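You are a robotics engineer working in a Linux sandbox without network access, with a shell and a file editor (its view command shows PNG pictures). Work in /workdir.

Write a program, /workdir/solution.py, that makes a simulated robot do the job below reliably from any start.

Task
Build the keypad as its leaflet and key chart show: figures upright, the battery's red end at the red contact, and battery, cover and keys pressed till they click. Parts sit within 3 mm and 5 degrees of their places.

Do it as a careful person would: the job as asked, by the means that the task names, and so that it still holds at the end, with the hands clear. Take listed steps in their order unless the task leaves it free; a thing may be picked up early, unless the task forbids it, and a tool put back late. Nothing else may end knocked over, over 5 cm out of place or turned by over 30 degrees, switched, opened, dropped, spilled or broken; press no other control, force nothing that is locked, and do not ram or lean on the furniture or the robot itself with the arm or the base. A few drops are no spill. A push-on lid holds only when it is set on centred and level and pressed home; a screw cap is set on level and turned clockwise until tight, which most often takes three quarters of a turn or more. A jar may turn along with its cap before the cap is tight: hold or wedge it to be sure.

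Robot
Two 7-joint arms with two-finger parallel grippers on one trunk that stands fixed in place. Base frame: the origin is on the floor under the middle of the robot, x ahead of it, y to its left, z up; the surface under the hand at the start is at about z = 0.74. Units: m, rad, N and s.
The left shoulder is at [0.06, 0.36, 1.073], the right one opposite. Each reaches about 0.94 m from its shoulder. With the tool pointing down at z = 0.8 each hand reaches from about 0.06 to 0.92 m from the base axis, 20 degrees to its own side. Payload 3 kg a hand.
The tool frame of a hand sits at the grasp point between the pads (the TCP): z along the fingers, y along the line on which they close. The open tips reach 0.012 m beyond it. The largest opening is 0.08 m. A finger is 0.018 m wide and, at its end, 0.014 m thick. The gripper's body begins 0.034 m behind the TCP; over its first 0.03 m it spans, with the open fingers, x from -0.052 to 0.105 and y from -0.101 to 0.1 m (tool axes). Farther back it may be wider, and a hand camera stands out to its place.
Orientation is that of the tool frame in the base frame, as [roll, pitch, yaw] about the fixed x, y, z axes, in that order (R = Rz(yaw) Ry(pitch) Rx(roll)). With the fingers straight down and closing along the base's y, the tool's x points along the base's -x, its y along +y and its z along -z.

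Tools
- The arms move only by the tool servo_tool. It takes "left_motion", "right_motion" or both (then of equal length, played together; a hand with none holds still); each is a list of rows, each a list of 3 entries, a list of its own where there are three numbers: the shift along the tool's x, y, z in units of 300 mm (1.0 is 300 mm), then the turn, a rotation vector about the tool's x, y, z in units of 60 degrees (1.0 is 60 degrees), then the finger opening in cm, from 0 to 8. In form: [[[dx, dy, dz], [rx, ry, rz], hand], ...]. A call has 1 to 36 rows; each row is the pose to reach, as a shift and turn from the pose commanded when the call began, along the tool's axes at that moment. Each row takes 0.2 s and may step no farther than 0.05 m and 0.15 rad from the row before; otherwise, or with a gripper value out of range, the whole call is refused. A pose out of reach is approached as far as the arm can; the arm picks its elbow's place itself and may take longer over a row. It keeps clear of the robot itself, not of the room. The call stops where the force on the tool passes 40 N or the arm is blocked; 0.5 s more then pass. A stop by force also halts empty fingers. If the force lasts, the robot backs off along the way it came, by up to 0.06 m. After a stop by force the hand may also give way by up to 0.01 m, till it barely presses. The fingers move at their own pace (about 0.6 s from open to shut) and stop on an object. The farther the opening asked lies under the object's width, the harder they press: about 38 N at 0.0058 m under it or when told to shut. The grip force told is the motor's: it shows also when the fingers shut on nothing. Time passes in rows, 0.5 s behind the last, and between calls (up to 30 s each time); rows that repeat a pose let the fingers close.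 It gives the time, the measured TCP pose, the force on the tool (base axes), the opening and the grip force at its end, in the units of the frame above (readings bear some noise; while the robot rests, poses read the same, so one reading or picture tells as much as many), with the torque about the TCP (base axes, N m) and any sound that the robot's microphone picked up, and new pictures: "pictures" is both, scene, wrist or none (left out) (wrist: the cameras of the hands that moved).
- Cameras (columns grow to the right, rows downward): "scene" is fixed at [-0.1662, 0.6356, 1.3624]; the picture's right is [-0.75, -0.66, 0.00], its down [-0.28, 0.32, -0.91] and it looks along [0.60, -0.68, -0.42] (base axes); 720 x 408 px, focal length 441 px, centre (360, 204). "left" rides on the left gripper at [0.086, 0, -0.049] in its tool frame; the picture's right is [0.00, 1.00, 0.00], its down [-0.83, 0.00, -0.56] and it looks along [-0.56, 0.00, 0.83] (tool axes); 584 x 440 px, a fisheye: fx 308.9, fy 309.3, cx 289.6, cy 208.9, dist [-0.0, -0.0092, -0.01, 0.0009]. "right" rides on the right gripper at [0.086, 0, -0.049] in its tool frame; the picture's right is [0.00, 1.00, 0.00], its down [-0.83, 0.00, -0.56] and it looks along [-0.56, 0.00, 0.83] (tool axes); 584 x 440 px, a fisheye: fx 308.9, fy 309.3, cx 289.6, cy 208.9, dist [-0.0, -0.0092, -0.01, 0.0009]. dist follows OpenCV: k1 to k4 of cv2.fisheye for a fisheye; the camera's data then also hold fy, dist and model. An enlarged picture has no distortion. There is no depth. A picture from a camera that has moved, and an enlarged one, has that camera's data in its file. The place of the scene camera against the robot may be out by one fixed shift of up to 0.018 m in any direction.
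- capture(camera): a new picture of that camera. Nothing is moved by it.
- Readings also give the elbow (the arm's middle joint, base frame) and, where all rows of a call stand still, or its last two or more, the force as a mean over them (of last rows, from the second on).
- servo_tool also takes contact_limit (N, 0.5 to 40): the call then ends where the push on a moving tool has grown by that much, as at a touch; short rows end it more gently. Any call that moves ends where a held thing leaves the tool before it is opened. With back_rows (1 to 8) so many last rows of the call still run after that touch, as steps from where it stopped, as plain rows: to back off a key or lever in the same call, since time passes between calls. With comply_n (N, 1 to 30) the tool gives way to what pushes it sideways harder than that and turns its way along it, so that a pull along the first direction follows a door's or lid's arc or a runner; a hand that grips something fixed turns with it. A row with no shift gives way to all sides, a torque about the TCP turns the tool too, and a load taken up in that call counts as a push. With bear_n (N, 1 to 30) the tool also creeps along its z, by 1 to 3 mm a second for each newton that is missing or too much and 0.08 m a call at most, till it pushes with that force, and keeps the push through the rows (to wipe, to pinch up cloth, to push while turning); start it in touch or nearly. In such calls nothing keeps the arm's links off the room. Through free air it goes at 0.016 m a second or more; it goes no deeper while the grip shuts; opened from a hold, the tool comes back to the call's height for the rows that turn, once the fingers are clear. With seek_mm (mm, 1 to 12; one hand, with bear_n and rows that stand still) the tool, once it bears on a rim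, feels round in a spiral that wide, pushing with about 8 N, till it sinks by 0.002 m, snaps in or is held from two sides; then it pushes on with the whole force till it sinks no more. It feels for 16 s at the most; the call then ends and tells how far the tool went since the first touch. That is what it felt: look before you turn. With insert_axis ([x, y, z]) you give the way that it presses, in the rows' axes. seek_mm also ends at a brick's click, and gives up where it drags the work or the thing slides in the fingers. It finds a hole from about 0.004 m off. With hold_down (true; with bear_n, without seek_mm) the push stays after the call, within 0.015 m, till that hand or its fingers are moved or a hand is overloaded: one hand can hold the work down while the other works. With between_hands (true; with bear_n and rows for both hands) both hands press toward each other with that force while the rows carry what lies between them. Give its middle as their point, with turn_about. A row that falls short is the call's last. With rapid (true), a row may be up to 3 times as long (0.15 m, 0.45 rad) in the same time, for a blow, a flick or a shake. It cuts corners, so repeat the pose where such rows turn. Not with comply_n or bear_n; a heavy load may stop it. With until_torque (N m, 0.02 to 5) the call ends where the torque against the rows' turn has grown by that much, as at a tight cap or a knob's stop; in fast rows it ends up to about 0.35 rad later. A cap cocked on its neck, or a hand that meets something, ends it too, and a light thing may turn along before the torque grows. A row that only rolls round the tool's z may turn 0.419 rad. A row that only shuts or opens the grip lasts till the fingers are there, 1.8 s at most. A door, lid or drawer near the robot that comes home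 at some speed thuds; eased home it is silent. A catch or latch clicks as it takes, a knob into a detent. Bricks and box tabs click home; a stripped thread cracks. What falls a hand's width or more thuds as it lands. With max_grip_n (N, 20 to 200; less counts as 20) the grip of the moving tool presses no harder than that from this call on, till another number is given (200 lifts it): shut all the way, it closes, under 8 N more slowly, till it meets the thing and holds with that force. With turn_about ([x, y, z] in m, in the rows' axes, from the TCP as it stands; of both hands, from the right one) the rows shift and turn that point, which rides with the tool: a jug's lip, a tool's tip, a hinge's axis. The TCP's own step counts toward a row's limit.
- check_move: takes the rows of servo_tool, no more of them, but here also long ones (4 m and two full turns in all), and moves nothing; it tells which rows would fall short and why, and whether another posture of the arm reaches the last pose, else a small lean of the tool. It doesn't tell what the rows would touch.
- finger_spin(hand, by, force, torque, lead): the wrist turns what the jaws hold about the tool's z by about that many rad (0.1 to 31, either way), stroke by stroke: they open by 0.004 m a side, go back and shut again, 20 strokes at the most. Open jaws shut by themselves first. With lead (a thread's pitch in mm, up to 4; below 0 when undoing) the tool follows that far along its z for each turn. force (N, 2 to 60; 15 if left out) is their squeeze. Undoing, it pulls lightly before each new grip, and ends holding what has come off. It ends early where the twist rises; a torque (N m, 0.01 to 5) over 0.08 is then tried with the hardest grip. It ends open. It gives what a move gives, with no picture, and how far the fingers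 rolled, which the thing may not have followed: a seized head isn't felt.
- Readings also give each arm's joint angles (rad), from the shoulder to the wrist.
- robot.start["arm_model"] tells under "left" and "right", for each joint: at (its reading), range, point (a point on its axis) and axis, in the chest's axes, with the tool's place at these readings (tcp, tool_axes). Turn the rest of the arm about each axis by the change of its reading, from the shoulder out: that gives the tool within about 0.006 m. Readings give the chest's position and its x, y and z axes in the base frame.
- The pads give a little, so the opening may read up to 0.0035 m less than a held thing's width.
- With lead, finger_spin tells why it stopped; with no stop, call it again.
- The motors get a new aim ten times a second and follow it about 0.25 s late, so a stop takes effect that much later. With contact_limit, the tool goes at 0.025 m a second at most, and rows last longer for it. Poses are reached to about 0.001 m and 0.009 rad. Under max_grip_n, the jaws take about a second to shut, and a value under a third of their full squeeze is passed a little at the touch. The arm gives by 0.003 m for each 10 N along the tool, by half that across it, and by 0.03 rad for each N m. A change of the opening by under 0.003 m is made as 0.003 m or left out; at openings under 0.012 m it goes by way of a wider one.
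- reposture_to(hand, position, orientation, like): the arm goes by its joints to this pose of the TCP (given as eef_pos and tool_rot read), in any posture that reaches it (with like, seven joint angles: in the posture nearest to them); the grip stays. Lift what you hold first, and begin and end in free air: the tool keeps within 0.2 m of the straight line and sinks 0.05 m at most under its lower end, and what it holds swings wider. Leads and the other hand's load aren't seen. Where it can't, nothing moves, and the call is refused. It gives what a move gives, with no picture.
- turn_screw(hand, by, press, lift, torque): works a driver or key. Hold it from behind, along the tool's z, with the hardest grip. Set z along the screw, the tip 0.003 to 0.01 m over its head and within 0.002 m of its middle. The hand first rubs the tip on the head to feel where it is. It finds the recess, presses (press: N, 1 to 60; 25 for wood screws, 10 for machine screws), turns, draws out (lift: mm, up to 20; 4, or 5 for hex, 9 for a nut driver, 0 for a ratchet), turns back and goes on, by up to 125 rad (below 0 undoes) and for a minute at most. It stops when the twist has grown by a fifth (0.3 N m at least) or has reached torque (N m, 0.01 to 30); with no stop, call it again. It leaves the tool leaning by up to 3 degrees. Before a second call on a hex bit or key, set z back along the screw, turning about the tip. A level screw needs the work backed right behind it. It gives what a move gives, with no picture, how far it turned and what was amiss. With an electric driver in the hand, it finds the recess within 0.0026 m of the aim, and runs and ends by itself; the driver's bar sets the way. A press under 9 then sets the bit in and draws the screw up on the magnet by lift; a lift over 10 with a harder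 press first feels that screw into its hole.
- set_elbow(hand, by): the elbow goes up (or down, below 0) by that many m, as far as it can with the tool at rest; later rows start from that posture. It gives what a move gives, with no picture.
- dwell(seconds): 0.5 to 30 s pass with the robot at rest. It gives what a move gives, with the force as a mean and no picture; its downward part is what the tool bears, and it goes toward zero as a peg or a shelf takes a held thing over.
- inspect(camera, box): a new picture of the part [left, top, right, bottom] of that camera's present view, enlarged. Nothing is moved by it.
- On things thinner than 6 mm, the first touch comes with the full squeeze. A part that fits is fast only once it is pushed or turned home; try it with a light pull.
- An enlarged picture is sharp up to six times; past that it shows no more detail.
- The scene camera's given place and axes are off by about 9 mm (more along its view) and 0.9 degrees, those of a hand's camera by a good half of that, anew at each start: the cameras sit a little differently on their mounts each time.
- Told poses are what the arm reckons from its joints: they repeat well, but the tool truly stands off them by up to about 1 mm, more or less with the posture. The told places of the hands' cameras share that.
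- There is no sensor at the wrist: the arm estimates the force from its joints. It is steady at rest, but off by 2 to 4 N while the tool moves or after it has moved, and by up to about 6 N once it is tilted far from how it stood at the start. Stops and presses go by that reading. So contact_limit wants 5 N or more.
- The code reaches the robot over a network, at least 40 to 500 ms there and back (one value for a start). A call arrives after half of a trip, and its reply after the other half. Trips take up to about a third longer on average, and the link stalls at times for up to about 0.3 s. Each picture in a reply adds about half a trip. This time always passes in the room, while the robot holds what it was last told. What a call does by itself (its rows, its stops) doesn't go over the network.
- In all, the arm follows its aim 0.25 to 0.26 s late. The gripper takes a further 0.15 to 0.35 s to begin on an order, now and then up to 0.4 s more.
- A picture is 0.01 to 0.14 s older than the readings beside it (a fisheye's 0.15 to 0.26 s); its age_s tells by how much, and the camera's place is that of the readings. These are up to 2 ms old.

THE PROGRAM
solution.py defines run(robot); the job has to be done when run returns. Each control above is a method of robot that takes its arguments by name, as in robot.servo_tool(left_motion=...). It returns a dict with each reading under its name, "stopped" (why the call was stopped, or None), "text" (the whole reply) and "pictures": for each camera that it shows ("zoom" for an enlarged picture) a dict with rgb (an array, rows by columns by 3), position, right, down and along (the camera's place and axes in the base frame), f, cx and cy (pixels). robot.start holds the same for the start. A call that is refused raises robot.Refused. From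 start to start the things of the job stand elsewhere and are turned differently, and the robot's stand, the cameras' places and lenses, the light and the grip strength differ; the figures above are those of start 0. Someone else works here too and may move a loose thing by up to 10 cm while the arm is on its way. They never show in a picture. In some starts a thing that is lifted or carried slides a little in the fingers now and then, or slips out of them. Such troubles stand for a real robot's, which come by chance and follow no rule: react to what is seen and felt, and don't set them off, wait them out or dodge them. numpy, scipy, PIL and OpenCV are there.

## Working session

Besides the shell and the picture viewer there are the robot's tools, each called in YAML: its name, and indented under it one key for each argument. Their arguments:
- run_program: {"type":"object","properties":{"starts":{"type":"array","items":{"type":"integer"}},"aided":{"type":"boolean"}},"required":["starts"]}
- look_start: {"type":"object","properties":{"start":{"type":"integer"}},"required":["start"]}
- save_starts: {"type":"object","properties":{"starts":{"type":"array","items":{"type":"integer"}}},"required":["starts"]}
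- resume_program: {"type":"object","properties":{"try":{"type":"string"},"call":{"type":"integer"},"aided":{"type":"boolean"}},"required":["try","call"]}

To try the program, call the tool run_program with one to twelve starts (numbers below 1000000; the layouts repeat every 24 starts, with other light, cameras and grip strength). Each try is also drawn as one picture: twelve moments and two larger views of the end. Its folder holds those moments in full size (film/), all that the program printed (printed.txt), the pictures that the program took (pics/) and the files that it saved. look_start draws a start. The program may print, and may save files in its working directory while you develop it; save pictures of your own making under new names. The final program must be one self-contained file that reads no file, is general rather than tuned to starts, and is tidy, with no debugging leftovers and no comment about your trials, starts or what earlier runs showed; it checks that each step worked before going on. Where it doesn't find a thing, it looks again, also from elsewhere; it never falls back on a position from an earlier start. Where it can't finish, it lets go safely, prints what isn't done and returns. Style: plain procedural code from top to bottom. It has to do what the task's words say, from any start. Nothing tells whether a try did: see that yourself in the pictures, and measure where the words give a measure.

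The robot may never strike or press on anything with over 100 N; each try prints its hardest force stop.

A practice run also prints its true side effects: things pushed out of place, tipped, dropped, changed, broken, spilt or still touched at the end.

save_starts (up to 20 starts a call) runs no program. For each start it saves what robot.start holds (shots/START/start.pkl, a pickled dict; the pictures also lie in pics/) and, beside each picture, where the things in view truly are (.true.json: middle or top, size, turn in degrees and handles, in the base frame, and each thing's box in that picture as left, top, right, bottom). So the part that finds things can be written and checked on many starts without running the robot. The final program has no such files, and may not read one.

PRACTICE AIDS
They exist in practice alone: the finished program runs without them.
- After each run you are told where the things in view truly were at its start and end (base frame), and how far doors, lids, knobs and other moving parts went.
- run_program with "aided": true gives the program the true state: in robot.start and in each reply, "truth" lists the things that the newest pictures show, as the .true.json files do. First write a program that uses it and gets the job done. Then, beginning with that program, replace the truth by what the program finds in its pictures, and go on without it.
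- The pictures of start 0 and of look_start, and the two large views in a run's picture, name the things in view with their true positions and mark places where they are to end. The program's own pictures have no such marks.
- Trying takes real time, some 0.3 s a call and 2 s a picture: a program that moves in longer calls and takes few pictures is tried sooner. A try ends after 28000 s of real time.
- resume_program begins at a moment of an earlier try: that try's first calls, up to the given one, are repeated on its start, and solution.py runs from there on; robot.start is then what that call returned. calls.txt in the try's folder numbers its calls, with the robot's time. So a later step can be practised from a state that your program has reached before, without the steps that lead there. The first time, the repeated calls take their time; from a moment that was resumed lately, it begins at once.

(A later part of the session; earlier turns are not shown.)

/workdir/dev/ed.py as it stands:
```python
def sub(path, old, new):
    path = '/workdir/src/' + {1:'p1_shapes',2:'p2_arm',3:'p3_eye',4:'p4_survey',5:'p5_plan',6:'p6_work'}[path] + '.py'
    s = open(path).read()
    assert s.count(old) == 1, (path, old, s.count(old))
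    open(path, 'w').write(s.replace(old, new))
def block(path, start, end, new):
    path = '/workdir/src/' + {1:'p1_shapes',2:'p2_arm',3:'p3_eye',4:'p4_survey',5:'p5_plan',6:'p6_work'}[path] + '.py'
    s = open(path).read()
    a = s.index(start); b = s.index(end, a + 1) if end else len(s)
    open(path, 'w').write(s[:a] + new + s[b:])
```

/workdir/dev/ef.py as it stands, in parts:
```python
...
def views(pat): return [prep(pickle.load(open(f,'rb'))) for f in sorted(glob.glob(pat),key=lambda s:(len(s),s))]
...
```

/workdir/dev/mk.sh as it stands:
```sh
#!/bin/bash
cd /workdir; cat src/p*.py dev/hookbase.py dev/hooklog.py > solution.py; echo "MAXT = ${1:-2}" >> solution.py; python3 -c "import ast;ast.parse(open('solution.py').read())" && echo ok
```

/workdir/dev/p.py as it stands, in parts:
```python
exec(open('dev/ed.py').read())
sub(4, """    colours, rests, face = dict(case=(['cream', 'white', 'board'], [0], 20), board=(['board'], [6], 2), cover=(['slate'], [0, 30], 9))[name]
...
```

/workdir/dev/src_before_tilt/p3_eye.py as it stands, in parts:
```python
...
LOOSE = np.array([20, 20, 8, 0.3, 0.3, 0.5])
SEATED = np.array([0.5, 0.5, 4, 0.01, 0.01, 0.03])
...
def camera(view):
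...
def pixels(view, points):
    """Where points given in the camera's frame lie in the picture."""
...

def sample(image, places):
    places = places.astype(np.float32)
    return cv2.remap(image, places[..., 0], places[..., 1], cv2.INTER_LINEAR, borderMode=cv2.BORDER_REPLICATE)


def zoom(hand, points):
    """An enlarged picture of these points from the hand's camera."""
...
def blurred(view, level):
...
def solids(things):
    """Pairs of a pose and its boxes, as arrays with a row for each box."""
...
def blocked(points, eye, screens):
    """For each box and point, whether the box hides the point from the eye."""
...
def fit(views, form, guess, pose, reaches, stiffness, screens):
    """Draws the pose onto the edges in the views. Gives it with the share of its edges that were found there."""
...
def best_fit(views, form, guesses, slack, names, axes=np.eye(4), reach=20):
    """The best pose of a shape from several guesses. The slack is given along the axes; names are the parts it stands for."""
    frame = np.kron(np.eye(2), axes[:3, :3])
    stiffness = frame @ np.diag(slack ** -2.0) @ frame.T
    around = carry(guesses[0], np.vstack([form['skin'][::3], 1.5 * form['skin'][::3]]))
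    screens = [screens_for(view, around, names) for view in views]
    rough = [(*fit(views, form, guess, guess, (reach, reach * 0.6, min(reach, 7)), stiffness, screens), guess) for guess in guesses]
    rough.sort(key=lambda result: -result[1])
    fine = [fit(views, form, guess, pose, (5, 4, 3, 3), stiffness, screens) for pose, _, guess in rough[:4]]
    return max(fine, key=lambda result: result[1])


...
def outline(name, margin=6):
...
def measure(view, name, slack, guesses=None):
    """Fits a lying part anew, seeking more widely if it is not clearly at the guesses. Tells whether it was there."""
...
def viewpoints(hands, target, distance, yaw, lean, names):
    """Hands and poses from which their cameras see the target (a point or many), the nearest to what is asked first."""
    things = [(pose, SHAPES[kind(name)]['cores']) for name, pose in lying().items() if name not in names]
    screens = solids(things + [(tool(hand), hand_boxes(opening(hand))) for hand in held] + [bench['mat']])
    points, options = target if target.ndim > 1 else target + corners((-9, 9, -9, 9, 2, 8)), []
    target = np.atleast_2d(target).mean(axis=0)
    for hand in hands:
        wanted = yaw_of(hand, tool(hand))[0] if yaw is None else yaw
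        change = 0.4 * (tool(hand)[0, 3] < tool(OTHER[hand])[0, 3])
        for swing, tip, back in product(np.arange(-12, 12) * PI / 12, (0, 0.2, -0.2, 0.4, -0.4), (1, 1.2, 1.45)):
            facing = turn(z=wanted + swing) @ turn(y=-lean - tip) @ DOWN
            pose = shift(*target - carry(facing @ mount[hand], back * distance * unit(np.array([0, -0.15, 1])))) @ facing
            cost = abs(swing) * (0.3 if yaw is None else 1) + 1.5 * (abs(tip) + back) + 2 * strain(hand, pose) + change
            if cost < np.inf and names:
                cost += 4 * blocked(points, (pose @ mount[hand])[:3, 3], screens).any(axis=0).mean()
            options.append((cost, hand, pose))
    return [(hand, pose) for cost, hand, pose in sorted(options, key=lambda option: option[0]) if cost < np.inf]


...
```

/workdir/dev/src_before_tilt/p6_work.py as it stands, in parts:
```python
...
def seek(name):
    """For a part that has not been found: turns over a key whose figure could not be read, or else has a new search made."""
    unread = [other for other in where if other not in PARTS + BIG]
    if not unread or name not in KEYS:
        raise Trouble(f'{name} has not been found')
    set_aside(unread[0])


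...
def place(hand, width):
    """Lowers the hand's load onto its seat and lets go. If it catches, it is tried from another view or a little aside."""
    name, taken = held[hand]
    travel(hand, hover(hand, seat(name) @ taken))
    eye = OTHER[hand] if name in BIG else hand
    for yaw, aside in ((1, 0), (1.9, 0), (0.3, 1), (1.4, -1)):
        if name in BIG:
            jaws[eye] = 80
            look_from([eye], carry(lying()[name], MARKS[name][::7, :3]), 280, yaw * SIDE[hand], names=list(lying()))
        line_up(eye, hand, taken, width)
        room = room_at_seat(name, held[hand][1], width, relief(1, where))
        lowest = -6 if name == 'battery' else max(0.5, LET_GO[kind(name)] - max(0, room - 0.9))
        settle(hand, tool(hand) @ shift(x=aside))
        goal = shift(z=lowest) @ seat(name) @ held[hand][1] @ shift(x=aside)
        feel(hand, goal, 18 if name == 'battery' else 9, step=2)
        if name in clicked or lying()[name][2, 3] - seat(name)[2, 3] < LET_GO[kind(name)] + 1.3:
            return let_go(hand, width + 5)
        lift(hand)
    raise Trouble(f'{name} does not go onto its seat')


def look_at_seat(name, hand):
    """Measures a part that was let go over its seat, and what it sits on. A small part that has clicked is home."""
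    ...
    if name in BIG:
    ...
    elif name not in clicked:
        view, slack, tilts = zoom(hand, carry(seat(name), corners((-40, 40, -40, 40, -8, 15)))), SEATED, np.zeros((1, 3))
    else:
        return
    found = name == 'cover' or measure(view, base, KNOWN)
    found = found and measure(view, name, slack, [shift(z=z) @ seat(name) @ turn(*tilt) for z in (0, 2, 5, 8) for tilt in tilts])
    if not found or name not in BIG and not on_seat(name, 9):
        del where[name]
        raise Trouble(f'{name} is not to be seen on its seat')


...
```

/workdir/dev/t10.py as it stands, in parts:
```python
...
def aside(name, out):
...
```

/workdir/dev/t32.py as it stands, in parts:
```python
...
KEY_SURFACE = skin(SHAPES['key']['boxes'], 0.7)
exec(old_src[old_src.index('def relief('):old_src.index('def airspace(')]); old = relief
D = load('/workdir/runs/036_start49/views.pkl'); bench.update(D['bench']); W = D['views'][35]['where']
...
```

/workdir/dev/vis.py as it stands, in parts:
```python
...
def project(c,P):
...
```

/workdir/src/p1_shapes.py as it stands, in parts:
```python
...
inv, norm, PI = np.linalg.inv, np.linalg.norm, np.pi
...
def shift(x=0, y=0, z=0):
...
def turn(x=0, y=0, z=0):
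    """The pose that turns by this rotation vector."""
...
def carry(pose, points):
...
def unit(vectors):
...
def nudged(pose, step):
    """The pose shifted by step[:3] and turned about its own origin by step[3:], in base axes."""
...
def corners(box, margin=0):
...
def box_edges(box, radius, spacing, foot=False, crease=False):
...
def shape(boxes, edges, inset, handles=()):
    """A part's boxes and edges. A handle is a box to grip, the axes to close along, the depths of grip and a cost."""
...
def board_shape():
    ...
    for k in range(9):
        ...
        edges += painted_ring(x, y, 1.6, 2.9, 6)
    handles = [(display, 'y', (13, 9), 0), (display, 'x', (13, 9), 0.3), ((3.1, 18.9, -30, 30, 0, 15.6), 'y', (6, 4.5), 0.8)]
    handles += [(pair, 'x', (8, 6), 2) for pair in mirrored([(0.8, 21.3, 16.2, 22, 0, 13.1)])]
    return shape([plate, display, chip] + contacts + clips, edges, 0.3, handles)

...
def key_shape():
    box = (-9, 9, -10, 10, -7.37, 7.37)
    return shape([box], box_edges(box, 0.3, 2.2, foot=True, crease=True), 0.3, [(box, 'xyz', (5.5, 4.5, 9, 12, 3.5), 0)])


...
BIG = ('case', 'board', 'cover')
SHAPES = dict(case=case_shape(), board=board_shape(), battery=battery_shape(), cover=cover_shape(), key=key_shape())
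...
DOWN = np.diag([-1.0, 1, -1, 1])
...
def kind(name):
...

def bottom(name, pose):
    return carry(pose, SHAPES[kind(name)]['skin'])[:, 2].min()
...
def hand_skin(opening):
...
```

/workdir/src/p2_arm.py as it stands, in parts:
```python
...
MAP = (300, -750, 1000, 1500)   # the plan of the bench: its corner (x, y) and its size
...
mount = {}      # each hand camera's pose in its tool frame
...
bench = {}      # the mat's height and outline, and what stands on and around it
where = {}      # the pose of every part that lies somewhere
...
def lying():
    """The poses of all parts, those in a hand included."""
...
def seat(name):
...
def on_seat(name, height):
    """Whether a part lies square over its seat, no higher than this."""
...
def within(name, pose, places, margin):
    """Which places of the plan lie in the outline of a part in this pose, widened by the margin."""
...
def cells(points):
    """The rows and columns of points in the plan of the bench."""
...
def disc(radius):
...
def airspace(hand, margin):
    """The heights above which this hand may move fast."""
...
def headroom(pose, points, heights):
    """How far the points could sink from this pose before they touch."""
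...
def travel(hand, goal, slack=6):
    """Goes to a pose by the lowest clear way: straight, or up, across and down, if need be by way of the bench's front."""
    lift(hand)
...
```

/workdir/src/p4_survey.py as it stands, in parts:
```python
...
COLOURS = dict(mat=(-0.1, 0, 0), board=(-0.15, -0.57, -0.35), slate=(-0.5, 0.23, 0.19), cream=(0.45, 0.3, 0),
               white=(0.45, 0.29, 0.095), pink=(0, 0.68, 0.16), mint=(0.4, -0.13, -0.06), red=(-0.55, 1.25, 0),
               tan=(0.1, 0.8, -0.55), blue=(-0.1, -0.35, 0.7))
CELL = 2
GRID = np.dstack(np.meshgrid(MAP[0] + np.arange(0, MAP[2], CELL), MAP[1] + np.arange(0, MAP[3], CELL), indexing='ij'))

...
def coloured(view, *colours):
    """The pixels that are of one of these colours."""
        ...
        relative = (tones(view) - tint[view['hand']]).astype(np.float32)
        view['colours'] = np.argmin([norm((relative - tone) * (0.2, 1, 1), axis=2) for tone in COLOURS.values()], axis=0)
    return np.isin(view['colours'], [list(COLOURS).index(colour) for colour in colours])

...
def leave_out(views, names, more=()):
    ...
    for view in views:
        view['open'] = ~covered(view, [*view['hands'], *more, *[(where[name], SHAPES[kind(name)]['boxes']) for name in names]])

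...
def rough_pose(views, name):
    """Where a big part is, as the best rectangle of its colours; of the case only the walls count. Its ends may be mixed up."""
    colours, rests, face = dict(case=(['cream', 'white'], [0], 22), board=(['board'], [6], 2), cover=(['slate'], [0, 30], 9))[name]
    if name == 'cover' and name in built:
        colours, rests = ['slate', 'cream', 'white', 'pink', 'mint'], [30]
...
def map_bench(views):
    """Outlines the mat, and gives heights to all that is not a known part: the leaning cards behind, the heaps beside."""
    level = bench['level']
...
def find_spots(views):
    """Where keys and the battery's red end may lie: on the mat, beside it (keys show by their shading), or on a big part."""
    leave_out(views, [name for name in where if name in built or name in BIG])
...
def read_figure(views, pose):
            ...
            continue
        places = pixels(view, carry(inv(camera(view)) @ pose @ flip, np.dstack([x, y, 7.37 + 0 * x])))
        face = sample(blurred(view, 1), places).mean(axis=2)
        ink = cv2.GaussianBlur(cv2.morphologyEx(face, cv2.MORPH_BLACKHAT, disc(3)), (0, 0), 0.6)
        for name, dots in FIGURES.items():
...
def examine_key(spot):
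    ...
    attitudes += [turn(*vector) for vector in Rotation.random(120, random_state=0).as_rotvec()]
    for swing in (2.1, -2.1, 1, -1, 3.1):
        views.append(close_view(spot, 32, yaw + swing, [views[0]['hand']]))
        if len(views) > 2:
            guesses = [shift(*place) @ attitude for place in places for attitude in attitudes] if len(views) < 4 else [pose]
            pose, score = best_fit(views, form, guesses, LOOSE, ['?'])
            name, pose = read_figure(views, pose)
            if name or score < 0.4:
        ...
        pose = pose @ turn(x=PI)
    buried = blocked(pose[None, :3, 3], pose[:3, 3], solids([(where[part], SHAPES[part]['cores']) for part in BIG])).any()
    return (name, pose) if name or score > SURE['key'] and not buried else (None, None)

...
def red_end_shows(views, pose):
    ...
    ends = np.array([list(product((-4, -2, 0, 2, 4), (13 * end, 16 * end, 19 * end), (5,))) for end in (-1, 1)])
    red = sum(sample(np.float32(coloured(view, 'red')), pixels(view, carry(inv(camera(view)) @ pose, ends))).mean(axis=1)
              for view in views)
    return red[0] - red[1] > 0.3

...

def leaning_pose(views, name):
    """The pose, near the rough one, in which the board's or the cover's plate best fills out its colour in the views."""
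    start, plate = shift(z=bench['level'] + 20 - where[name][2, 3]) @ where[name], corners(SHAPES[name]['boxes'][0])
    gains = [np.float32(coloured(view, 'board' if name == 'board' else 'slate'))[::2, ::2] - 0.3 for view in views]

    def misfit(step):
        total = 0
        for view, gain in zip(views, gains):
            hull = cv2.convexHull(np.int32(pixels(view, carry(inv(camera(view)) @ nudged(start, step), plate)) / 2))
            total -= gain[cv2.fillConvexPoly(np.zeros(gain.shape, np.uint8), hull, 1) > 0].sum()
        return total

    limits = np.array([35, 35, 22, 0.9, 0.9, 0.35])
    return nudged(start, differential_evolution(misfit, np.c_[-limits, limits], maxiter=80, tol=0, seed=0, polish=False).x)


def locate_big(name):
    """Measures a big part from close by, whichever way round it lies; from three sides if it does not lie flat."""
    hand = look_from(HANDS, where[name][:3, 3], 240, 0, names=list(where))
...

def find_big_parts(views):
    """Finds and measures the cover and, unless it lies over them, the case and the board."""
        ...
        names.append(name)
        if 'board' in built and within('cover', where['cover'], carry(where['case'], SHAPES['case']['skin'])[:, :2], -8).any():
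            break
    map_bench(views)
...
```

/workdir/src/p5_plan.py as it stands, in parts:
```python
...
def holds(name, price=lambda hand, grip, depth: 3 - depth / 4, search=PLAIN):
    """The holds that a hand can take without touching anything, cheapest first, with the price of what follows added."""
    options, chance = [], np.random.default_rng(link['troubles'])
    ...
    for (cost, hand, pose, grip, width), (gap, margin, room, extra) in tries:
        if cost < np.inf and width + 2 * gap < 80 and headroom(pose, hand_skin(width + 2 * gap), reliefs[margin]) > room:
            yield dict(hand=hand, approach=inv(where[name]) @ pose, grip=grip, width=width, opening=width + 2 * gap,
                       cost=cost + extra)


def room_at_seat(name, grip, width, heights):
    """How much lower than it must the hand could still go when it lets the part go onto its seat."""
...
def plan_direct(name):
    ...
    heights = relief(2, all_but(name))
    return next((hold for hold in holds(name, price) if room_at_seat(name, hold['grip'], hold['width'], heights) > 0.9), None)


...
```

```bash
cd /workdir; cp -r src dev/src_before_tidy; python3 - <<'EOF'
exec(open('dev/ed.py').read())
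sub(1, """    handles = [(display, 'y', (13, 9), 0), (display, 'x', (13, 9), 0.3), ((3.1, 18.9, -30, 30, 0, 15.6), 'y', (6, 4.5), 0.8)]
""", """    handles = [(display, 'y', (13, 9), 0), (display, 'x', (13, 9), 0.3)]
    handles += [((3.1, 18.9, -30, 30, 0, 15.6), 'y', (6, 4.5), 0.8)]
""")
sub(1, """    return shape([box], box_edges(box, 0.3, 2.2, foot=True, crease=True), 0.3, [(box, 'xyz', (5.5, 4.5, 9, 12, 3.5), 0)])
""", """    handles = [(box, 'xyz', (5.5, 4.5, 9, 12, 3.5), 0)]
    return shape([box], box_edges(box, 0.3, 2.2, foot=True, crease=True), 0.3, handles)
""")
sub(1, """def bottom(name, pose):""", '''def bodies(parts, which='boxes'):
    """For parts given by name and pose: each pose with the part's boxes, or with their cores."""
    return [(pose, SHAPES[kind(name)][which]) for name, pose in parts.items()]


def bottom(name, pose):''')
block(2, "def relief(", "def airspace(", '''def top_of(pose, box, x, y):
    """The height of a box's top over these places of the plan; zero beside the box."""
    lows, tops = [], []
    for (per_x, per_y, per_z, rest), faces in zip(inv(pose), np.reshape(box, (3, 2)) + (-0.5, 0.5)):
        first, second = ((face - rest - per_x * x - per_y * y) / (per_z or 1e-9) for face in faces)
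        lows.append(np.minimum(first, second))
        tops.append(np.maximum(first, second))
    top = np.min(tops, axis=0)
    return (top - 0.5) * (top > np.max(lows, axis=0))


def relief(margin, parts, low=np.inf):
    """The heights of the bench with these parts, widened by the margin. Beside the mat it may be as deep as low."""
    heights = np.full(MAP[2:], min(bench['level'], low), np.float32)
    for pose, boxes in [bench['mat'], *bench['rests'], *bodies(parts)]:
        for box in boxes:
            window = tuple(slice(index.min(), index.max() + 1) for index in cells(carry(pose, corners(box))))
            rows, columns = np.ogrid[window]
            heights[window] = np.maximum(heights[window], top_of(pose, box, MAP[0] + rows, MAP[1] + columns))
    return cv2.dilate(np.maximum(heights, bench['clutter']), disc(margin))


''')
sub(2, '''"""Goes to a pose by the lowest clear way: straight, or up, across and down, if need be by way of the bench's front."""''',
       '''"""Goes to a pose by the lowest clear way: straight, or up, across and down, if need be by the bench's front."""''')
sub(3, '''"""The best pose of a shape from several guesses. The slack is given along the axes; names are the parts it stands for."""''',
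       '''"""The best pose of a shape, which stands for the named parts, from several guesses. The slack is along the axes."""''')
sub(3, """    rough = [(*fit(views, form, guess, guess, (reach, reach * 0.6, min(reach, 7)), stiffness, screens), guess) for guess in guesses]
""", """    reaches = reach, reach * 0.6, min(reach, 7)
    rough = [(*fit(views, form, guess, guess, reaches, stiffness, screens), guess) for guess in guesses]
""")
sub(3, """            facing = turn(z=wanted + swing) @ turn(y=-lean - tip) @ DOWN
            pose = shift(*target - carry(facing @ mount[hand], back * distance * unit(np.array([0, -0.15, 1])))) @ facing
""", """            attitude = turn(z=wanted + swing) @ turn(y=-lean - tip) @ DOWN
            pose = shift(*target - carry(attitude @ mount[hand], back * sight)) @ attitude
""")
sub(3, """    target = np.atleast_2d(target).mean(axis=0)
""", """    target, sight = np.atleast_2d(target).mean(axis=0), distance * unit(np.array([0, -0.15, 1]))
""")
sub(3, """    things = [(pose, SHAPES[kind(name)]['cores']) for name, pose in lying().items() if name not in names]
""", """    things = bodies({name: pose for name, pose in lying().items() if name not in names}, 'cores')
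""")
sub(3, """def sample(image, places):""", '''def project(view, pose, points):
    """Where points given in the frame of this pose lie in the picture."""
    return pixels(view, carry(inv(camera(view)) @ pose, points))


def sample(image, places):''')
sub(4, """        view['colours'] = np.argmin([norm((relative - tone) * (0.2, 1, 1), axis=2) for tone in COLOURS.values()], axis=0)
""", """        distances = [norm((relative - tone) * (0.2, 1, 1), axis=2) for tone in COLOURS.values()]
        view['colours'] = np.argmin(distances, axis=0)
""")
sub(4, """[*view['hands'], *more, *[(where[name], SHAPES[kind(name)]['boxes']) for name in names]])""",
       """[*view['hands'], *more, *bodies({name: where[name] for name in names})])""")
sub(4, '''    """Where a big part is, as the best rectangle of its colours; of the case only the walls count. Its ends may be mixed up."""
    colours, rests, face = dict(case=(['cream', 'white'], [0], 22), board=(['board'], [6], 2), cover=(['slate'], [0, 30], 9))[name]
''', '''    """Where a big part is, either way round: the best rectangle of its colours. Of the case only the walls count."""
    colours, rests, face = LOOKS[name]
''')
sub(4, """CELL = 2
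""", """
# For each big part: its colours, the heights over the mat at which it may rest, and the height of the face that shows.
LOOKS = dict(case=(['cream', 'white'], [0], 22), board=(['board'], [6], 2), cover=(['slate'], [0, 30], 9))

# A coarser plan of the bench, onto which the views are laid.
CELL = 2
""")
sub(4, '''"""Outlines the mat, and gives heights to all that is not a known part: the leaning cards behind, the heaps beside."""''',
       '''"""Outlines the mat, and gives heights to all that is no known part: the leaning cards behind, the heaps beside."""''')
sub(4, '''"""Where keys and the battery's red end may lie: on the mat, beside it (keys show by their shading), or on a big part."""''',
       '''"""Where keys and the battery's red end may lie: on the mat, beside it (keys show by shading) or on a big part."""''')
sub(4, """        places = pixels(view, carry(inv(camera(view)) @ pose @ flip, np.dstack([x, y, 7.37 + 0 * x])))
        face = sample(blurred(view, 1), places).mean(axis=2)
""", """        face = sample(blurred(view, 1), project(view, pose @ flip, np.dstack([x, y, 7.37 + 0 * x]))).mean(axis=2)
""")
sub(4, """    for swing in (2.1, -2.1, 1, -1, 3.1):
""", """    guesses = [shift(*place) @ attitude for place in places for attitude in attitudes]
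    for swing in (2.1, -2.1, 1, -1, 3.1):
""")
sub(4, """            guesses = [shift(*place) @ attitude for place in places for attitude in attitudes] if len(views) < 4 else [pose]
            pose, score = best_fit(views, form, guesses, LOOSE, ['?'])
""", """            pose, score = best_fit(views, form, guesses if len(views) < 4 else [pose], LOOSE, ['?'])
""")
sub(4, """    buried = blocked(pose[None, :3, 3], pose[:3, 3], solids([(where[part], SHAPES[part]['cores']) for part in BIG])).any()
""", """    big_parts = solids(bodies({part: where[part] for part in BIG}, 'cores'))
    buried = blocked(pose[None, :3, 3], pose[:3, 3], big_parts).any()
""")
sub(4, """    red = sum(sample(np.float32(coloured(view, 'red')), pixels(view, carry(inv(camera(view)) @ pose, ends))).mean(axis=1)
              for view in views)
""", """    red = sum(sample(np.float32(coloured(view, 'red')), project(view, pose, ends)).mean(axis=1) for view in views)
""")
block(4, "def leaning_pose(", "def locate_big(", '''def leaning_pose(views, name):
    """The pose, near the rough one, in which the plate of the board or cover best fills out its colour in the views."""
    start, plate = shift(z=bench['level'] + 20 - where[name][2, 3]) @ where[name], corners(SHAPES[name]['boxes'][0])
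    gains = [np.float32(coloured(view, *LOOKS[name][0]))[::2, ::2] - 0.3 for view in views]

    def misfit(step):
        total = 0
        for view, gain in zip(views, gains):
            hull = cv2.convexHull(np.int32(project(view, nudged(start, step), plate) / 2))
            total -= gain[cv2.fillConvexPoly(np.zeros(gain.shape, np.uint8), hull, 1) > 0].sum()
        return total

    limits = np.array([35, 35, 22, 0.9, 0.9, 0.35])
    best = differential_evolution(misfit, np.c_[-limits, limits], maxiter=80, tol=0, seed=0, polish=False)
    return nudged(start, best.x)


''')
sub(4, """        if 'board' in built and within('cover', where['cover'], carry(where['case'], SHAPES['case']['skin'])[:, :2], -8).any():
""", """        if 'board' in built and within('cover', where['cover'], outline('case', -8)[:, :2], 0).any() or False:
""")
sub(4, """        if 'board' in built and within('cover', where['cover'], outline('case', -8)[:, :2], 0).any() or False:
            break
""", """        if 'board' in built and cover_over_case():
            break
""")
sub(4, """def find_big_parts(views):""", """def cover_over_case():
    return within('cover', where['cover'], carry(where['case'], SHAPES['case']['skin'])[:, :2], -8).any()


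def find_big_parts(views):""")
sub(5, '''"""The holds that a hand can take without touching anything, cheapest first, with the price of what follows added."""''',
       '''"""The holds that a hand can take without touching anything, cheapest first, counting the price of what follows."""''')
sub(5, """        if cost < np.inf and width + 2 * gap < 80 and headroom(pose, hand_skin(width + 2 * gap), reliefs[margin]) > room:
            yield dict(hand=hand, approach=inv(where[name]) @ pose, grip=grip, width=width, opening=width + 2 * gap,
                       cost=cost + extra)
""", """        span, approach = width + 2 * gap, inv(where[name]) @ pose
        if cost < np.inf and span < 80 and headroom(pose, hand_skin(span), reliefs[margin]) > room:
            yield dict(hand=hand, approach=approach, grip=grip, width=width, opening=span, cost=cost + extra)
""")
sub(5, """    return next((hold for hold in holds(name, price) if room_at_seat(name, hold['grip'], hold['width'], heights) > 0.9), None)
""", """    for hold in holds(name, price):
        if room_at_seat(name, hold['grip'], hold['width'], heights) > 0.9:
            return hold
    return None
""")
sub(6, '''"""For a part that has not been found: turns over a key whose figure could not be read, or else has a new search made."""''',
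       '''"""For a part not found: turns over a key whose figure could not be read, or else has a new search made."""''')
sub(6, '''"""Lowers the hand's load onto its seat and lets go. If it catches, it is tried from another view or a little aside."""''',
       '''"""Lowers the hand's load onto its seat and lets go. If it catches, it is tried by another view or a bit aside."""''')
sub(6, """        view, slack, tilts = zoom(hand, carry(seat(name), corners((-40, 40, -40, 40, -8, 15)))), SEATED, np.zeros((1, 3))
""", """        around = carry(seat(name), corners((-40, 40, -40, 40, -8, 15)))
        view, slack, tilts = zoom(hand, around), SEATED, np.zeros((1, 3))
""")
sub(6, """    found = found and measure(view, name, slack, [shift(z=z) @ seat(name) @ turn(*tilt) for z in (0, 2, 5, 8) for tilt in tilts])
    if not found or name not in BIG and not on_seat(name, 9):
""", """    guesses = [shift(z=z) @ seat(name) @ turn(*tilt) for z in (0, 2, 5, 8) for tilt in tilts]
    if not (found and measure(view, name, slack, guesses)) or name not in BIG and not on_seat(name, 9):
""")
EOF
awk 'length($0) > 120 {print substr(FILENAME,5,2)":"FNR": "$0}' src/p*.py; python3 dev/t32.py; python3 dev/t31.py | cut -c1-150; python3 dev/t34.py 036_start49; python3 dev/t30.py 037_start66 | tail -8
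```

```text
0.009378337860107422
0.02152094841003418
[(-99, -3, 131), (-3, -1, 12), (-1, -0.3, 10410), (0.3, 1, 1), (1, 3, 0), (3, 99, 126)]
036_start51 [771. 125. 773.] [-34.   0.  -1.] 108 direct ('left', np.float64(21.0), np.float64(28.0), np.float64(3.12), array([ 11.1, -25.1,  18.9]), 
036_start55 [745.  58. 768.] [-6.  4. -0.] 62 direct ('left', np.float64(21.0), np.float64(28.0), np.float64(2.72), array([ 11. , -20.2,  17.4]), arra
036_start65 [784. 149. 766.] [-21.   2.   0.] 90 direct ('left', np.float64(21.0), np.float64(28.0), np.float64(2.96), array([11.1, 15.7, 19.2]), arra
036_start66 [766. 137. 769.] [-27.  -0.  -0.] 150 direct ('left', np.float64(20.0), np.float64(27.0), np.float64(2.89), array([11.1, 14.2, 18.7]), arr
036_start49 49 rough [805.  183.  755.4] de [799.7 173.4 783.3] [4.3 2.2 0.1] fit [798.8 173.5 785. ] [-0.   0.2  0.1] 0.68 was 0.68 1.7
037_start66 [788.  -52.  756.3] was None  0.7 now None (array([784.3, -42.3, 758.2]), np.float64(-0.05)) 8
037_start66 [796.   70.  787.6] was None  0.38 now None None 9
037_start66 [796.   70.  787.6] was None  0.61 now None None 8
```

```bash
cd /workdir; dev/mk.sh 8
```

```text
ok
```

run_program:
  starts: [72,73,74,75,78,84]
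  aided: true

```text
start 72: the program ran to its end; ended at 1811 s after 906 calls; force stops 0; side effects: none; picture: runs/038_start72/film.png
truly, at the start (base frame, m): circuit board middle [0.816, 0.225, 0.77], turned -90.0 degrees; battery cell middle [0.665, 0.139, 0.756], turned 154.0 degrees; keypad cover middle [0.815, -0.115, 0.76], turned -90.0 degrees; seven key cap middle [0.849, 0.35, 0.756], turned 116.0 degrees; eight key cap middle [0.62, -0.178, 0.756], turned 171.0 degrees; nine key cap middle [0.6, -0.06, 0.756], turned 82.0 degrees; four key cap middle [0.597, 0.061, 0.756], turned 129.0 degrees; five key cap middle [0.688, 0.22, 0.756], turned 128.0 degrees; six key cap middle [0.743, -0.193, 0.756], turned 86.0 degrees; one key cap middle [0.861, 0.062, 0.756], turned -58.0 degrees; two key cap middle [0.757, 0.137, 0.756], turned -140.0 degrees; three key cap middle [0.699, -0.079, 0.756], turned 115.0 degrees; zero key cap middle [0.588, -0.231, 0.756], turned 11.0 degrees; clear key cap middle [0.837, 0.31, 0.756], turned 145.0 degrees; total key cap middle [0.596, 0.205, 0.756], turned -62.0 degrees; peg middle [0.62, -0.32, 0.746], turned 5.0 degrees
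truly, at the end (base frame, m): circuit board middle [0.742, 0.055, 0.771], turned -90.0 degrees; battery cell middle [0.752, 0.055, 0.77], turned -90.0 degrees; keypad cover middle [0.74, 0.055, 0.79], turned -90.0 degrees; seven key cap middle [0.764, 0.082, 0.798], turned -90.0 degrees; eight key cap middle [0.764, 0.055, 0.798], turned -90.0 degrees; nine key cap middle [0.764, 0.028, 0.798], turned -90.0 degrees; four key cap middle [0.733, 0.082, 0.798], turned -90.0 degrees; five key cap middle [0.734, 0.055, 0.799], turned -90.0 degrees; six key cap middle [0.733, 0.028, 0.798], turned -90.0 degrees; one key cap middle [0.703, 0.082, 0.799], turned -90.0 degrees; two key cap middle [0.702, 0.055, 0.798], turned -90.0 degrees; three key cap middle [0.702, 0.028, 0.798], turned -89.0 degrees; zero key cap middle [0.671, 0.082, 0.798], turned -90.0 degrees; clear key cap middle [0.671, 0.055, 0.798], turned -90.0 degrees; total key cap middle [0.671, 0.028, 0.798], turned -91.0 degrees; peg middle [0.62, 0.42, 0.746], turned -6.0 degrees
[  94    206s]  !! board slipped out of the left hand sc [] v35
[ 180    369s]     SLID battery [-2.33 -0.42 -1.05] tilt 17 open 12.5 seen [-2.5  -0.3  -1.12]
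[ 192    382s]     SLID battery [-3.13 -0.36 -1.33] tilt 2 open 12.5 seen [-0.07 -0.31 -3.17]
[ 196    386s]     SLID battery [-2.31  0.32 -1.61] tilt 1 open 12.5 seen [-0.85 -0.31 -2.41]
[ 200    389s]     SLID battery [-2.68 -0.06 -1.82] tilt 1 open 12.5 seen [-0.98 -0.32 -2.37]
[ 204    393s]     SLID battery [-2.47 -0.28 -1.06] tilt 1 open 12.5 seen [-0.99 -0.31 -2.35]
[ 207    398s]   !! the board is not where it was sc [0.36, 0.58, 0.11, 0.16] v61
[ 207    398s]     SLID battery [-3.05 -0.06 -4.17] tilt 12 open 12.5 seen [-1.59 -0.32 -3.95]
[ 405    925s] !! 7 has not been found sc [] v126
[ 517   1170s]   !! 7 slipped out of the right hand sc [] v154
The keypad is built.
built 16 real 1896 views 223 {'servo': (663, 1366), 'inspe': (223, 217), 'set_e': (20, 21)} swivel 55 cpu 269

start 73: the program ran to its end; ended at 861 s after 338 calls; force stops 0; side effects: none; picture: runs/038_start73/film.png
truly, at the start (base frame, m): circuit board middle [0.866, 0.325, 0.77], turned -90.0 degrees; battery cell middle [0.767, 0.449, 0.756], turned -76.0 degrees; keypad cover middle [0.868, -0.058, 0.76], turned -179.0 degrees; seven key cap middle [0.723, 0.271, 0.756], turned -19.0 degrees; eight key cap middle [0.622, 0.151, 0.756], turned 57.0 degrees; nine key cap middle [0.665, 0.221, 0.756], turned 6.0 degrees; four key cap middle [0.631, -0.107, 0.756], turned -102.0 degrees; five key cap middle [0.673, 0.263, 0.756], turned 75.0 degrees; six key cap middle [0.787, 0.066, 0.756], turned -58.0 degrees; one key cap middle [0.663, 0.156, 0.756], turned -104.0 degrees; two key cap middle [0.623, 0.284, 0.756], turned -117.0 degrees; three key cap middle [0.921, 0.207, 0.756], turned -83.0 degrees; zero key cap middle [0.681, 0.069, 0.756], turned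 177.0 degrees; clear key cap middle [0.616, 0.373, 0.756], turned 75.0 degrees; total key cap middle [0.635, 0.497, 0.75], turned -47.0 degrees; peg middle [0.67, -0.22, 0.746], turned 5.0 degrees
truly, at the end (base frame, m): circuit board middle [0.866, 0.325, 0.77], turned -90.0 degrees; battery cell middle [0.767, 0.449, 0.756], turned -76.0 degrees; keypad cover middle [0.868, -0.058, 0.76], turned -179.0 degrees; seven key cap middle [0.723, 0.271, 0.756], turned -19.0 degrees; eight key cap middle [0.622, 0.151, 0.756], turned 57.0 degrees; nine key cap middle [0.665, 0.221, 0.756], turned 6.0 degrees; four key cap middle [0.631, -0.107, 0.756], turned -102.0 degrees; five key cap middle [0.673, 0.263, 0.756], turned 75.0 degrees; six key cap middle [0.787, 0.066, 0.756], turned -58.0 degrees; one key cap middle [0.663, 0.156, 0.756], turned -104.0 degrees; two key cap middle [0.623, 0.284, 0.756], turned -117.0 degrees; three key cap middle [0.921, 0.207, 0.756], turned -83.0 degrees; zero key cap middle [0.681, 0.069, 0.756], turned 177.0 degrees; clear key cap middle [0.616, 0.373, 0.756], turned 75.0 degrees; total key cap middle [0.635, 0.497, 0.75], turned -47.0 degrees; keypad case middle [0.79, 0.155, 0.767], turned -90.0 degrees
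stopped by hook
[  48    128s]   !! the views of the cover do not agree sc [0.74, 0.84, 0.81, 0.81, 0.83, 0.83, 0.75, 0.77, 0.78, 0.8, 0.9, 0.86] v17
[  85    218s]   !! the views of the cover do not agree sc [0.76, 0.79, 0.79, 0.89, 0.84] v30
[ 121    312s]   !! the views of the cover do not agree sc [0.8, 0.78, 0.8, 0.9, 0.85] v43
[ 157    404s]   !! the views of the cover do not agree sc [0.77, 0.77, 0.79, 0.9, 0.86] v56
[ 193    492s]   !! the views of the cover do not agree sc [0.79, 0.78, 0.8, 0.9, 0.85] v69
[ 229    586s]   !! the views of the cover do not agree sc [0.79, 0.77, 0.81, 0.9, 0.86] v82
[ 266    679s]   !! the views of the cover do not agree sc [0.79, 0.79, 0.79, 0.9, 0.86] v95
[ 302    767s]   !! the views of the cover do not agree sc [0.8, 0.8, 0.79, 0.9, 0.86] v108
[ 338    861s]   !! the views of the cover do not agree sc [0.78, 0.78, 0.8, 0.89, 0.86] v121
built 1 real 738 views 122 {'servo': (205, 503), 'inspe': (122, 125), 'set_e': (11, 10)} swivel 49 cpu 83

start 74: the program ran to its end; ended at 1154 s after 583 calls; force stops 0; side effects: none; picture: runs/038_start74/film.png
truly, at the start (base frame, m): circuit board middle [0.816, 0.025, 0.77], turned -90.0 degrees; battery cell middle [0.59, 0.005, 0.756], turned 139.0 degrees; keypad cover middle [0.829, -0.33, 0.76], turned -134.0 degrees; seven key cap middle [0.597, -0.159, 0.756], turned -169.0 degrees; eight key cap middle [0.895, -0.131, 0.756], turned 54.0 degrees; nine key cap middle [0.635, -0.263, 0.756], turned 174.0 degrees; four key cap middle [0.59, -0.2, 0.756], turned -91.0 degrees; five key cap middle [0.648, -0.061, 0.756], turned -57.0 degrees; six key cap middle [0.579, -0.433, 0.756], turned 16.0 degrees; one key cap middle [0.783, -0.048, 0.756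], turned 1.0 degrees; two key cap middle [0.636, 0.152, 0.756], turned -85.0 degrees; three key cap middle [0.597, -0.28, 0.756], turned 166.0 degrees; zero key cap middle [0.595, -0.06, 0.756], turned -172.0 degrees; clear key cap middle [0.854, -0.051, 0.756], turned -8.0 degrees; total key cap middle [0.807, 0.165, 0.756], turned -16.0 degrees; peg middle [0.62, 0.22, 0.746], turned -6.0 degrees
truly, at the end (base frame, m): circuit board middle [0.741, -0.144, 0.771], turned -90.0 degrees; battery cell middle [0.753, -0.144, 0.77], turned -90.0 degrees; keypad cover middle [0.74, -0.145, 0.79], turned -90.0 degrees; seven key cap middle [0.764, -0.118, 0.798], turned -91.0 degrees; eight key cap middle [0.764, -0.145, 0.798], turned -90.0 degrees; nine key cap middle [0.764, -0.172, 0.798], turned -90.0 degrees; four key cap middle [0.733, -0.118, 0.798], turned -91.0 degrees; five key cap middle [0.733, -0.145, 0.798], turned -90.0 degrees; six key cap middle [0.733, -0.172, 0.798], turned -90.0 degrees; one key cap middle [0.702, -0.118, 0.798], turned -90.0 degrees; two key cap middle [0.702, -0.145, 0.798], turned -91.0 degrees; three key cap middle [0.702, -0.172, 0.798], turned -88.0 degrees; zero key cap middle [0.671, -0.118, 0.798], turned -90.0 degrees; clear key cap middle [0.671, -0.145, 0.798], turned -89.0 degrees; total key cap middle [0.671, -0.172, 0.798], turned -91.0 degrees; peg middle [0.62, -0.52, 0.746], turned 5.0 degrees
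[ 166    382s]   !! the fingers did not shut on 8 sc [] v45
The keypad is built.
built 16 real 1107 views 123 {'servo': (453, 853), 'inspe': (123, 150), 'set_e': (7, 11)} swivel 64 cpu 79

start 75: the program ran to its end; ended at 1553 s after 825 calls; force stops 0; side effects: none; picture: runs/038_start75/film.png
truly, at the start (base frame, m): circuit board middle [0.816, 0.225, 0.77], turned -90.0 degrees; battery cell middle [0.826, 0.355, 0.756], turned 35.0 degrees; keypad cover middle [0.815, -0.115, 0.76], turned -90.0 degrees; seven key cap middle [0.583, 0.165, 0.756], turned -8.0 degrees; eight key cap middle [0.826, -0.035, 0.756], turned 123.0 degrees; nine key cap middle [0.753, -0.221, 0.756], turned 68.0 degrees; four key cap middle [0.583, -0.214, 0.756], turned 21.0 degrees; five key cap middle [0.73, 0.331, 0.756], turned 178.0 degrees; six key cap middle [0.671, -0.067, 0.756], turned -135.0 degrees; one key cap middle [0.682, 0.289, 0.756], turned 79.0 degrees; two key cap middle [0.588, 0.122, 0.756], turned 49.0 degrees; three key cap middle [0.584, 0.059, 0.756], turned 104.0 degrees; zero key cap middle [0.616, -0.097, 0.756], turned -163.0 degrees; clear key cap middle [0.82, 0.302, 0.756], turned -105.0 degrees; total key cap middle [0.866, 0.101, 0.756], turned -165.0 degrees; peg middle [0.62, -0.32, 0.746], turned 5.0 degrees
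truly, at the end (base frame, m): circuit board middle [0.741, 0.054, 0.771], turned -90.0 degrees; battery cell middle [0.753, 0.054, 0.771], turned -90.0 degrees; keypad cover middle [0.74, 0.055, 0.79], turned -90.0 degrees; seven key cap middle [0.764, 0.082, 0.798], turned -91.0 degrees; eight key cap middle [0.764, 0.055, 0.798], turned -90.0 degrees; nine key cap middle [0.764, 0.028, 0.798], turned -90.0 degrees; four key cap middle [0.733, 0.082, 0.798], turned -90.0 degrees; five key cap middle [0.733, 0.055, 0.798], turned -91.0 degrees; six key cap middle [0.733, 0.028, 0.798], turned -91.0 degrees; one key cap middle [0.702, 0.082, 0.798], turned -91.0 degrees; two key cap middle [0.702, 0.055, 0.798], turned -90.0 degrees; three key cap middle [0.702, 0.028, 0.798], turned -90.0 degrees; zero key cap middle [0.671, 0.082, 0.798], turned -90.0 degrees; clear key cap middle [0.671, 0.055, 0.798], turned -91.0 degrees; total key cap middle [0.671, 0.028, 0.798], turned -90.0 degrees; peg middle [0.62, 0.42, 0.746], turned -6.0 degrees
[  93    204s]  !! board slipped out of the left hand sc [] v35
[ 156    338s]   !! the fingers did not shut on battery sc [] v51
[ 201    451s]   !! the fingers did not shut on battery sc [] v65
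[ 246    564s]   !! the fingers did not shut on battery sc [] v79
[ 289    668s]   !! the fingers did not shut on battery sc [] v93
[ 719   1373s]  !! 0 slipped out of the left hand sc [] v164
The keypad is built.
built 16 real 1536 views 187 {'servo': (621, 1156), 'inspe': (187, 183), 'set_e': (17, 14)} swivel 49 cpu 168

start 78: the program ran to its end; ended at 911 s after 526 calls; force stops 0; side effects: none; picture: runs/038_start78/film.png
truly, at the start (base frame, m): circuit board middle [0.866, 0.325, 0.77], turned -90.0 degrees; battery cell middle [0.903, 0.427, 0.756], turned 145.0 degrees; keypad cover middle [0.863, -0.033, 0.76], turned -22.0 degrees; seven key cap middle [0.618, 0.372, 0.756], turned 133.0 degrees; eight key cap middle [0.617, 0.157, 0.756], turned -169.0 degrees; nine key cap middle [0.704, 0.058, 0.756], turned 101.0 degrees; four key cap middle [0.721, -0.06, 0.756], turned 164.0 degrees; five key cap middle [0.665, 0.271, 0.756], turned 90.0 degrees; six key cap middle [0.617, -0.119, 0.756], turned -15.0 degrees; one key cap middle [0.632, 0.331, 0.756], turned 5.0 degrees; two key cap middle [0.757, 0.412, 0.756], turned 101.0 degrees; three key cap middle [0.642, 0.022, 0.756], turned 148.0 degrees; zero key cap middle [0.618, 0.066, 0.756], turned -12.0 degrees; clear key cap middle [0.806, 0.4, 0.756], turned -149.0 degrees; total key cap middle [0.714, 0.34, 0.756], turned -45.0 degrees; peg middle [0.67, 0.52, 0.746], turned -6.0 degrees
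truly, at the end (base frame, m): circuit board middle [0.791, 0.154, 0.771], turned -90.0 degrees; battery cell middle [0.802, 0.154, 0.77], turned -90.0 degrees; keypad cover middle [0.791, 0.155, 0.79], turned -90.0 degrees; seven key cap middle [0.814, 0.182, 0.798], turned -90.0 degrees; eight key cap middle [0.815, 0.155, 0.799], turned -90.0 degrees; nine key cap middle [0.815, 0.128, 0.798], turned -90.0 degrees; four key cap middle [0.783, 0.182, 0.798], turned -90.0 degrees; five key cap middle [0.784, 0.155, 0.798], turned -89.0 degrees; six key cap middle [0.784, 0.128, 0.798], turned -91.0 degrees; one key cap middle [0.752, 0.182, 0.798], turned -90.0 degrees; two key cap middle [0.753, 0.155, 0.798], turned -88.0 degrees; three key cap middle [0.753, 0.128, 0.798], turned -90.0 degrees; zero key cap middle [0.721, 0.182, 0.798], turned -89.0 degrees; clear key cap middle [0.722, 0.155, 0.798], turned -91.0 degrees; total key cap middle [0.722, 0.128, 0.798], turned -90.0 degrees; blue scrap tray middle [0.68, -0.46, 0.751], turned -90.0 degrees
[ 178    376s]     SLID cover [1.73 0.56 1.9 ] tilt 1 open 38.1 seen [ 0.61 -0.04  2.08]
The keypad is built.
built 16 real 937 views 107 {'servo': (414, 744), 'inspe': (107, 115), 'set_e': (5, 6)} swivel 58 cpu 56

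start 84: the program ran to its end; ended at 1326 s after 652 calls; force stops 0; side effects: none; picture: runs/038_start84/film.png
truly, at the start (base frame, m): circuit board middle [0.816, 0.175, 0.77], turned -90.0 degrees; battery cell middle [0.712, 0.259, 0.756], turned -142.0 degrees; keypad cover middle [0.815, -0.165, 0.76], turned -90.0 degrees; seven key cap middle [0.823, 0.264, 0.756], turned -59.0 degrees; eight key cap middle [0.753, -0.076, 0.756], turned -142.0 degrees; nine key cap middle [0.605, 0.034, 0.756], turned 155.0 degrees; four key cap middle [0.8, -0.26, 0.756], turned -48.0 degrees; five key cap middle [0.913, 0.168, 0.756], turned 89.0 degrees; six key cap middle [0.57, -0.142, 0.756], turned -159.0 degrees; one key cap middle [0.607, -0.091, 0.756], turned -168.0 degrees; two key cap middle [0.608, 0.139, 0.756], turned -160.0 degrees; three key cap middle [0.89, -0.062, 0.756], turned -129.0 degrees; zero key cap middle [0.635, -0.135, 0.756], turned -88.0 degrees; clear key cap middle [0.713, 0.142, 0.756], turned 152.0 degrees; total key cap middle [0.589, 0.085, 0.756], turned -30.0 degrees; peg middle [0.62, -0.37, 0.746], turned 5.0 degrees
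truly, at the end (base frame, m): circuit board middle [0.741, 0.005, 0.771], turned -90.0 degrees; battery cell middle [0.753, 0.005, 0.77], turned -90.0 degrees; keypad cover middle [0.74, 0.005, 0.79], turned -90.0 degrees; seven key cap middle [0.764, 0.032, 0.799], turned -90.0 degrees; eight key cap middle [0.764, 0.005, 0.798], turned -89.0 degrees; nine key cap middle [0.764, -0.022, 0.798], turned -92.0 degrees; four key cap middle [0.733, 0.032, 0.798], turned -90.0 degrees; five key cap middle [0.733, 0.005, 0.798], turned -90.0 degrees; six key cap middle [0.733, -0.022, 0.798], turned -89.0 degrees; one key cap middle [0.702, 0.032, 0.798], turned -91.0 degrees; two key cap middle [0.702, 0.005, 0.798], turned -90.0 degrees; three key cap middle [0.913, 0.025, 0.756], turned -87.0 degrees; zero key cap middle [0.635, -0.135, 0.756], turned -88.0 degrees; clear key cap middle [0.713, 0.142, 0.756], turned 152.0 degrees; total key cap middle [0.589, 0.085, 0.756], turned -30.0 degrees; green kit board middle [0.84, 0.005, 0.828], turned -90.0 degrees
stopped by hook
[ 128    288s]    !! 3 does not lie as it did sc [0.06, 0.07] v42
[ 157    359s]  !! no way to grip 3 sc [] v54
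[ 186    434s]  !! no way to grip 3 sc [] v66
[ 216    508s]  !! no way to grip 3 sc [] v78
[ 245    578s]  !! no way to grip 3 sc [] v90
[ 277    656s]  !! no way to grip 3 sc [] v102
[ 362    820s]     SLID 7 [-1.59 -0.81  2.39] tilt 0 open 16.8 seen [ 0.31 -0.09  1.43]
[ 602   1198s]  !! no way to grip 3 sc [] v158
[ 627   1258s]  !! no way to grip 3 sc [] v168
[ 652   1325s]  !! no way to grip 3 sc [] v178
built 12 real 1307 views 179 {'servo': (457, 929), 'inspe': (179, 191), 'set_e': (16, 16)} swivel 70 cpu 152
```

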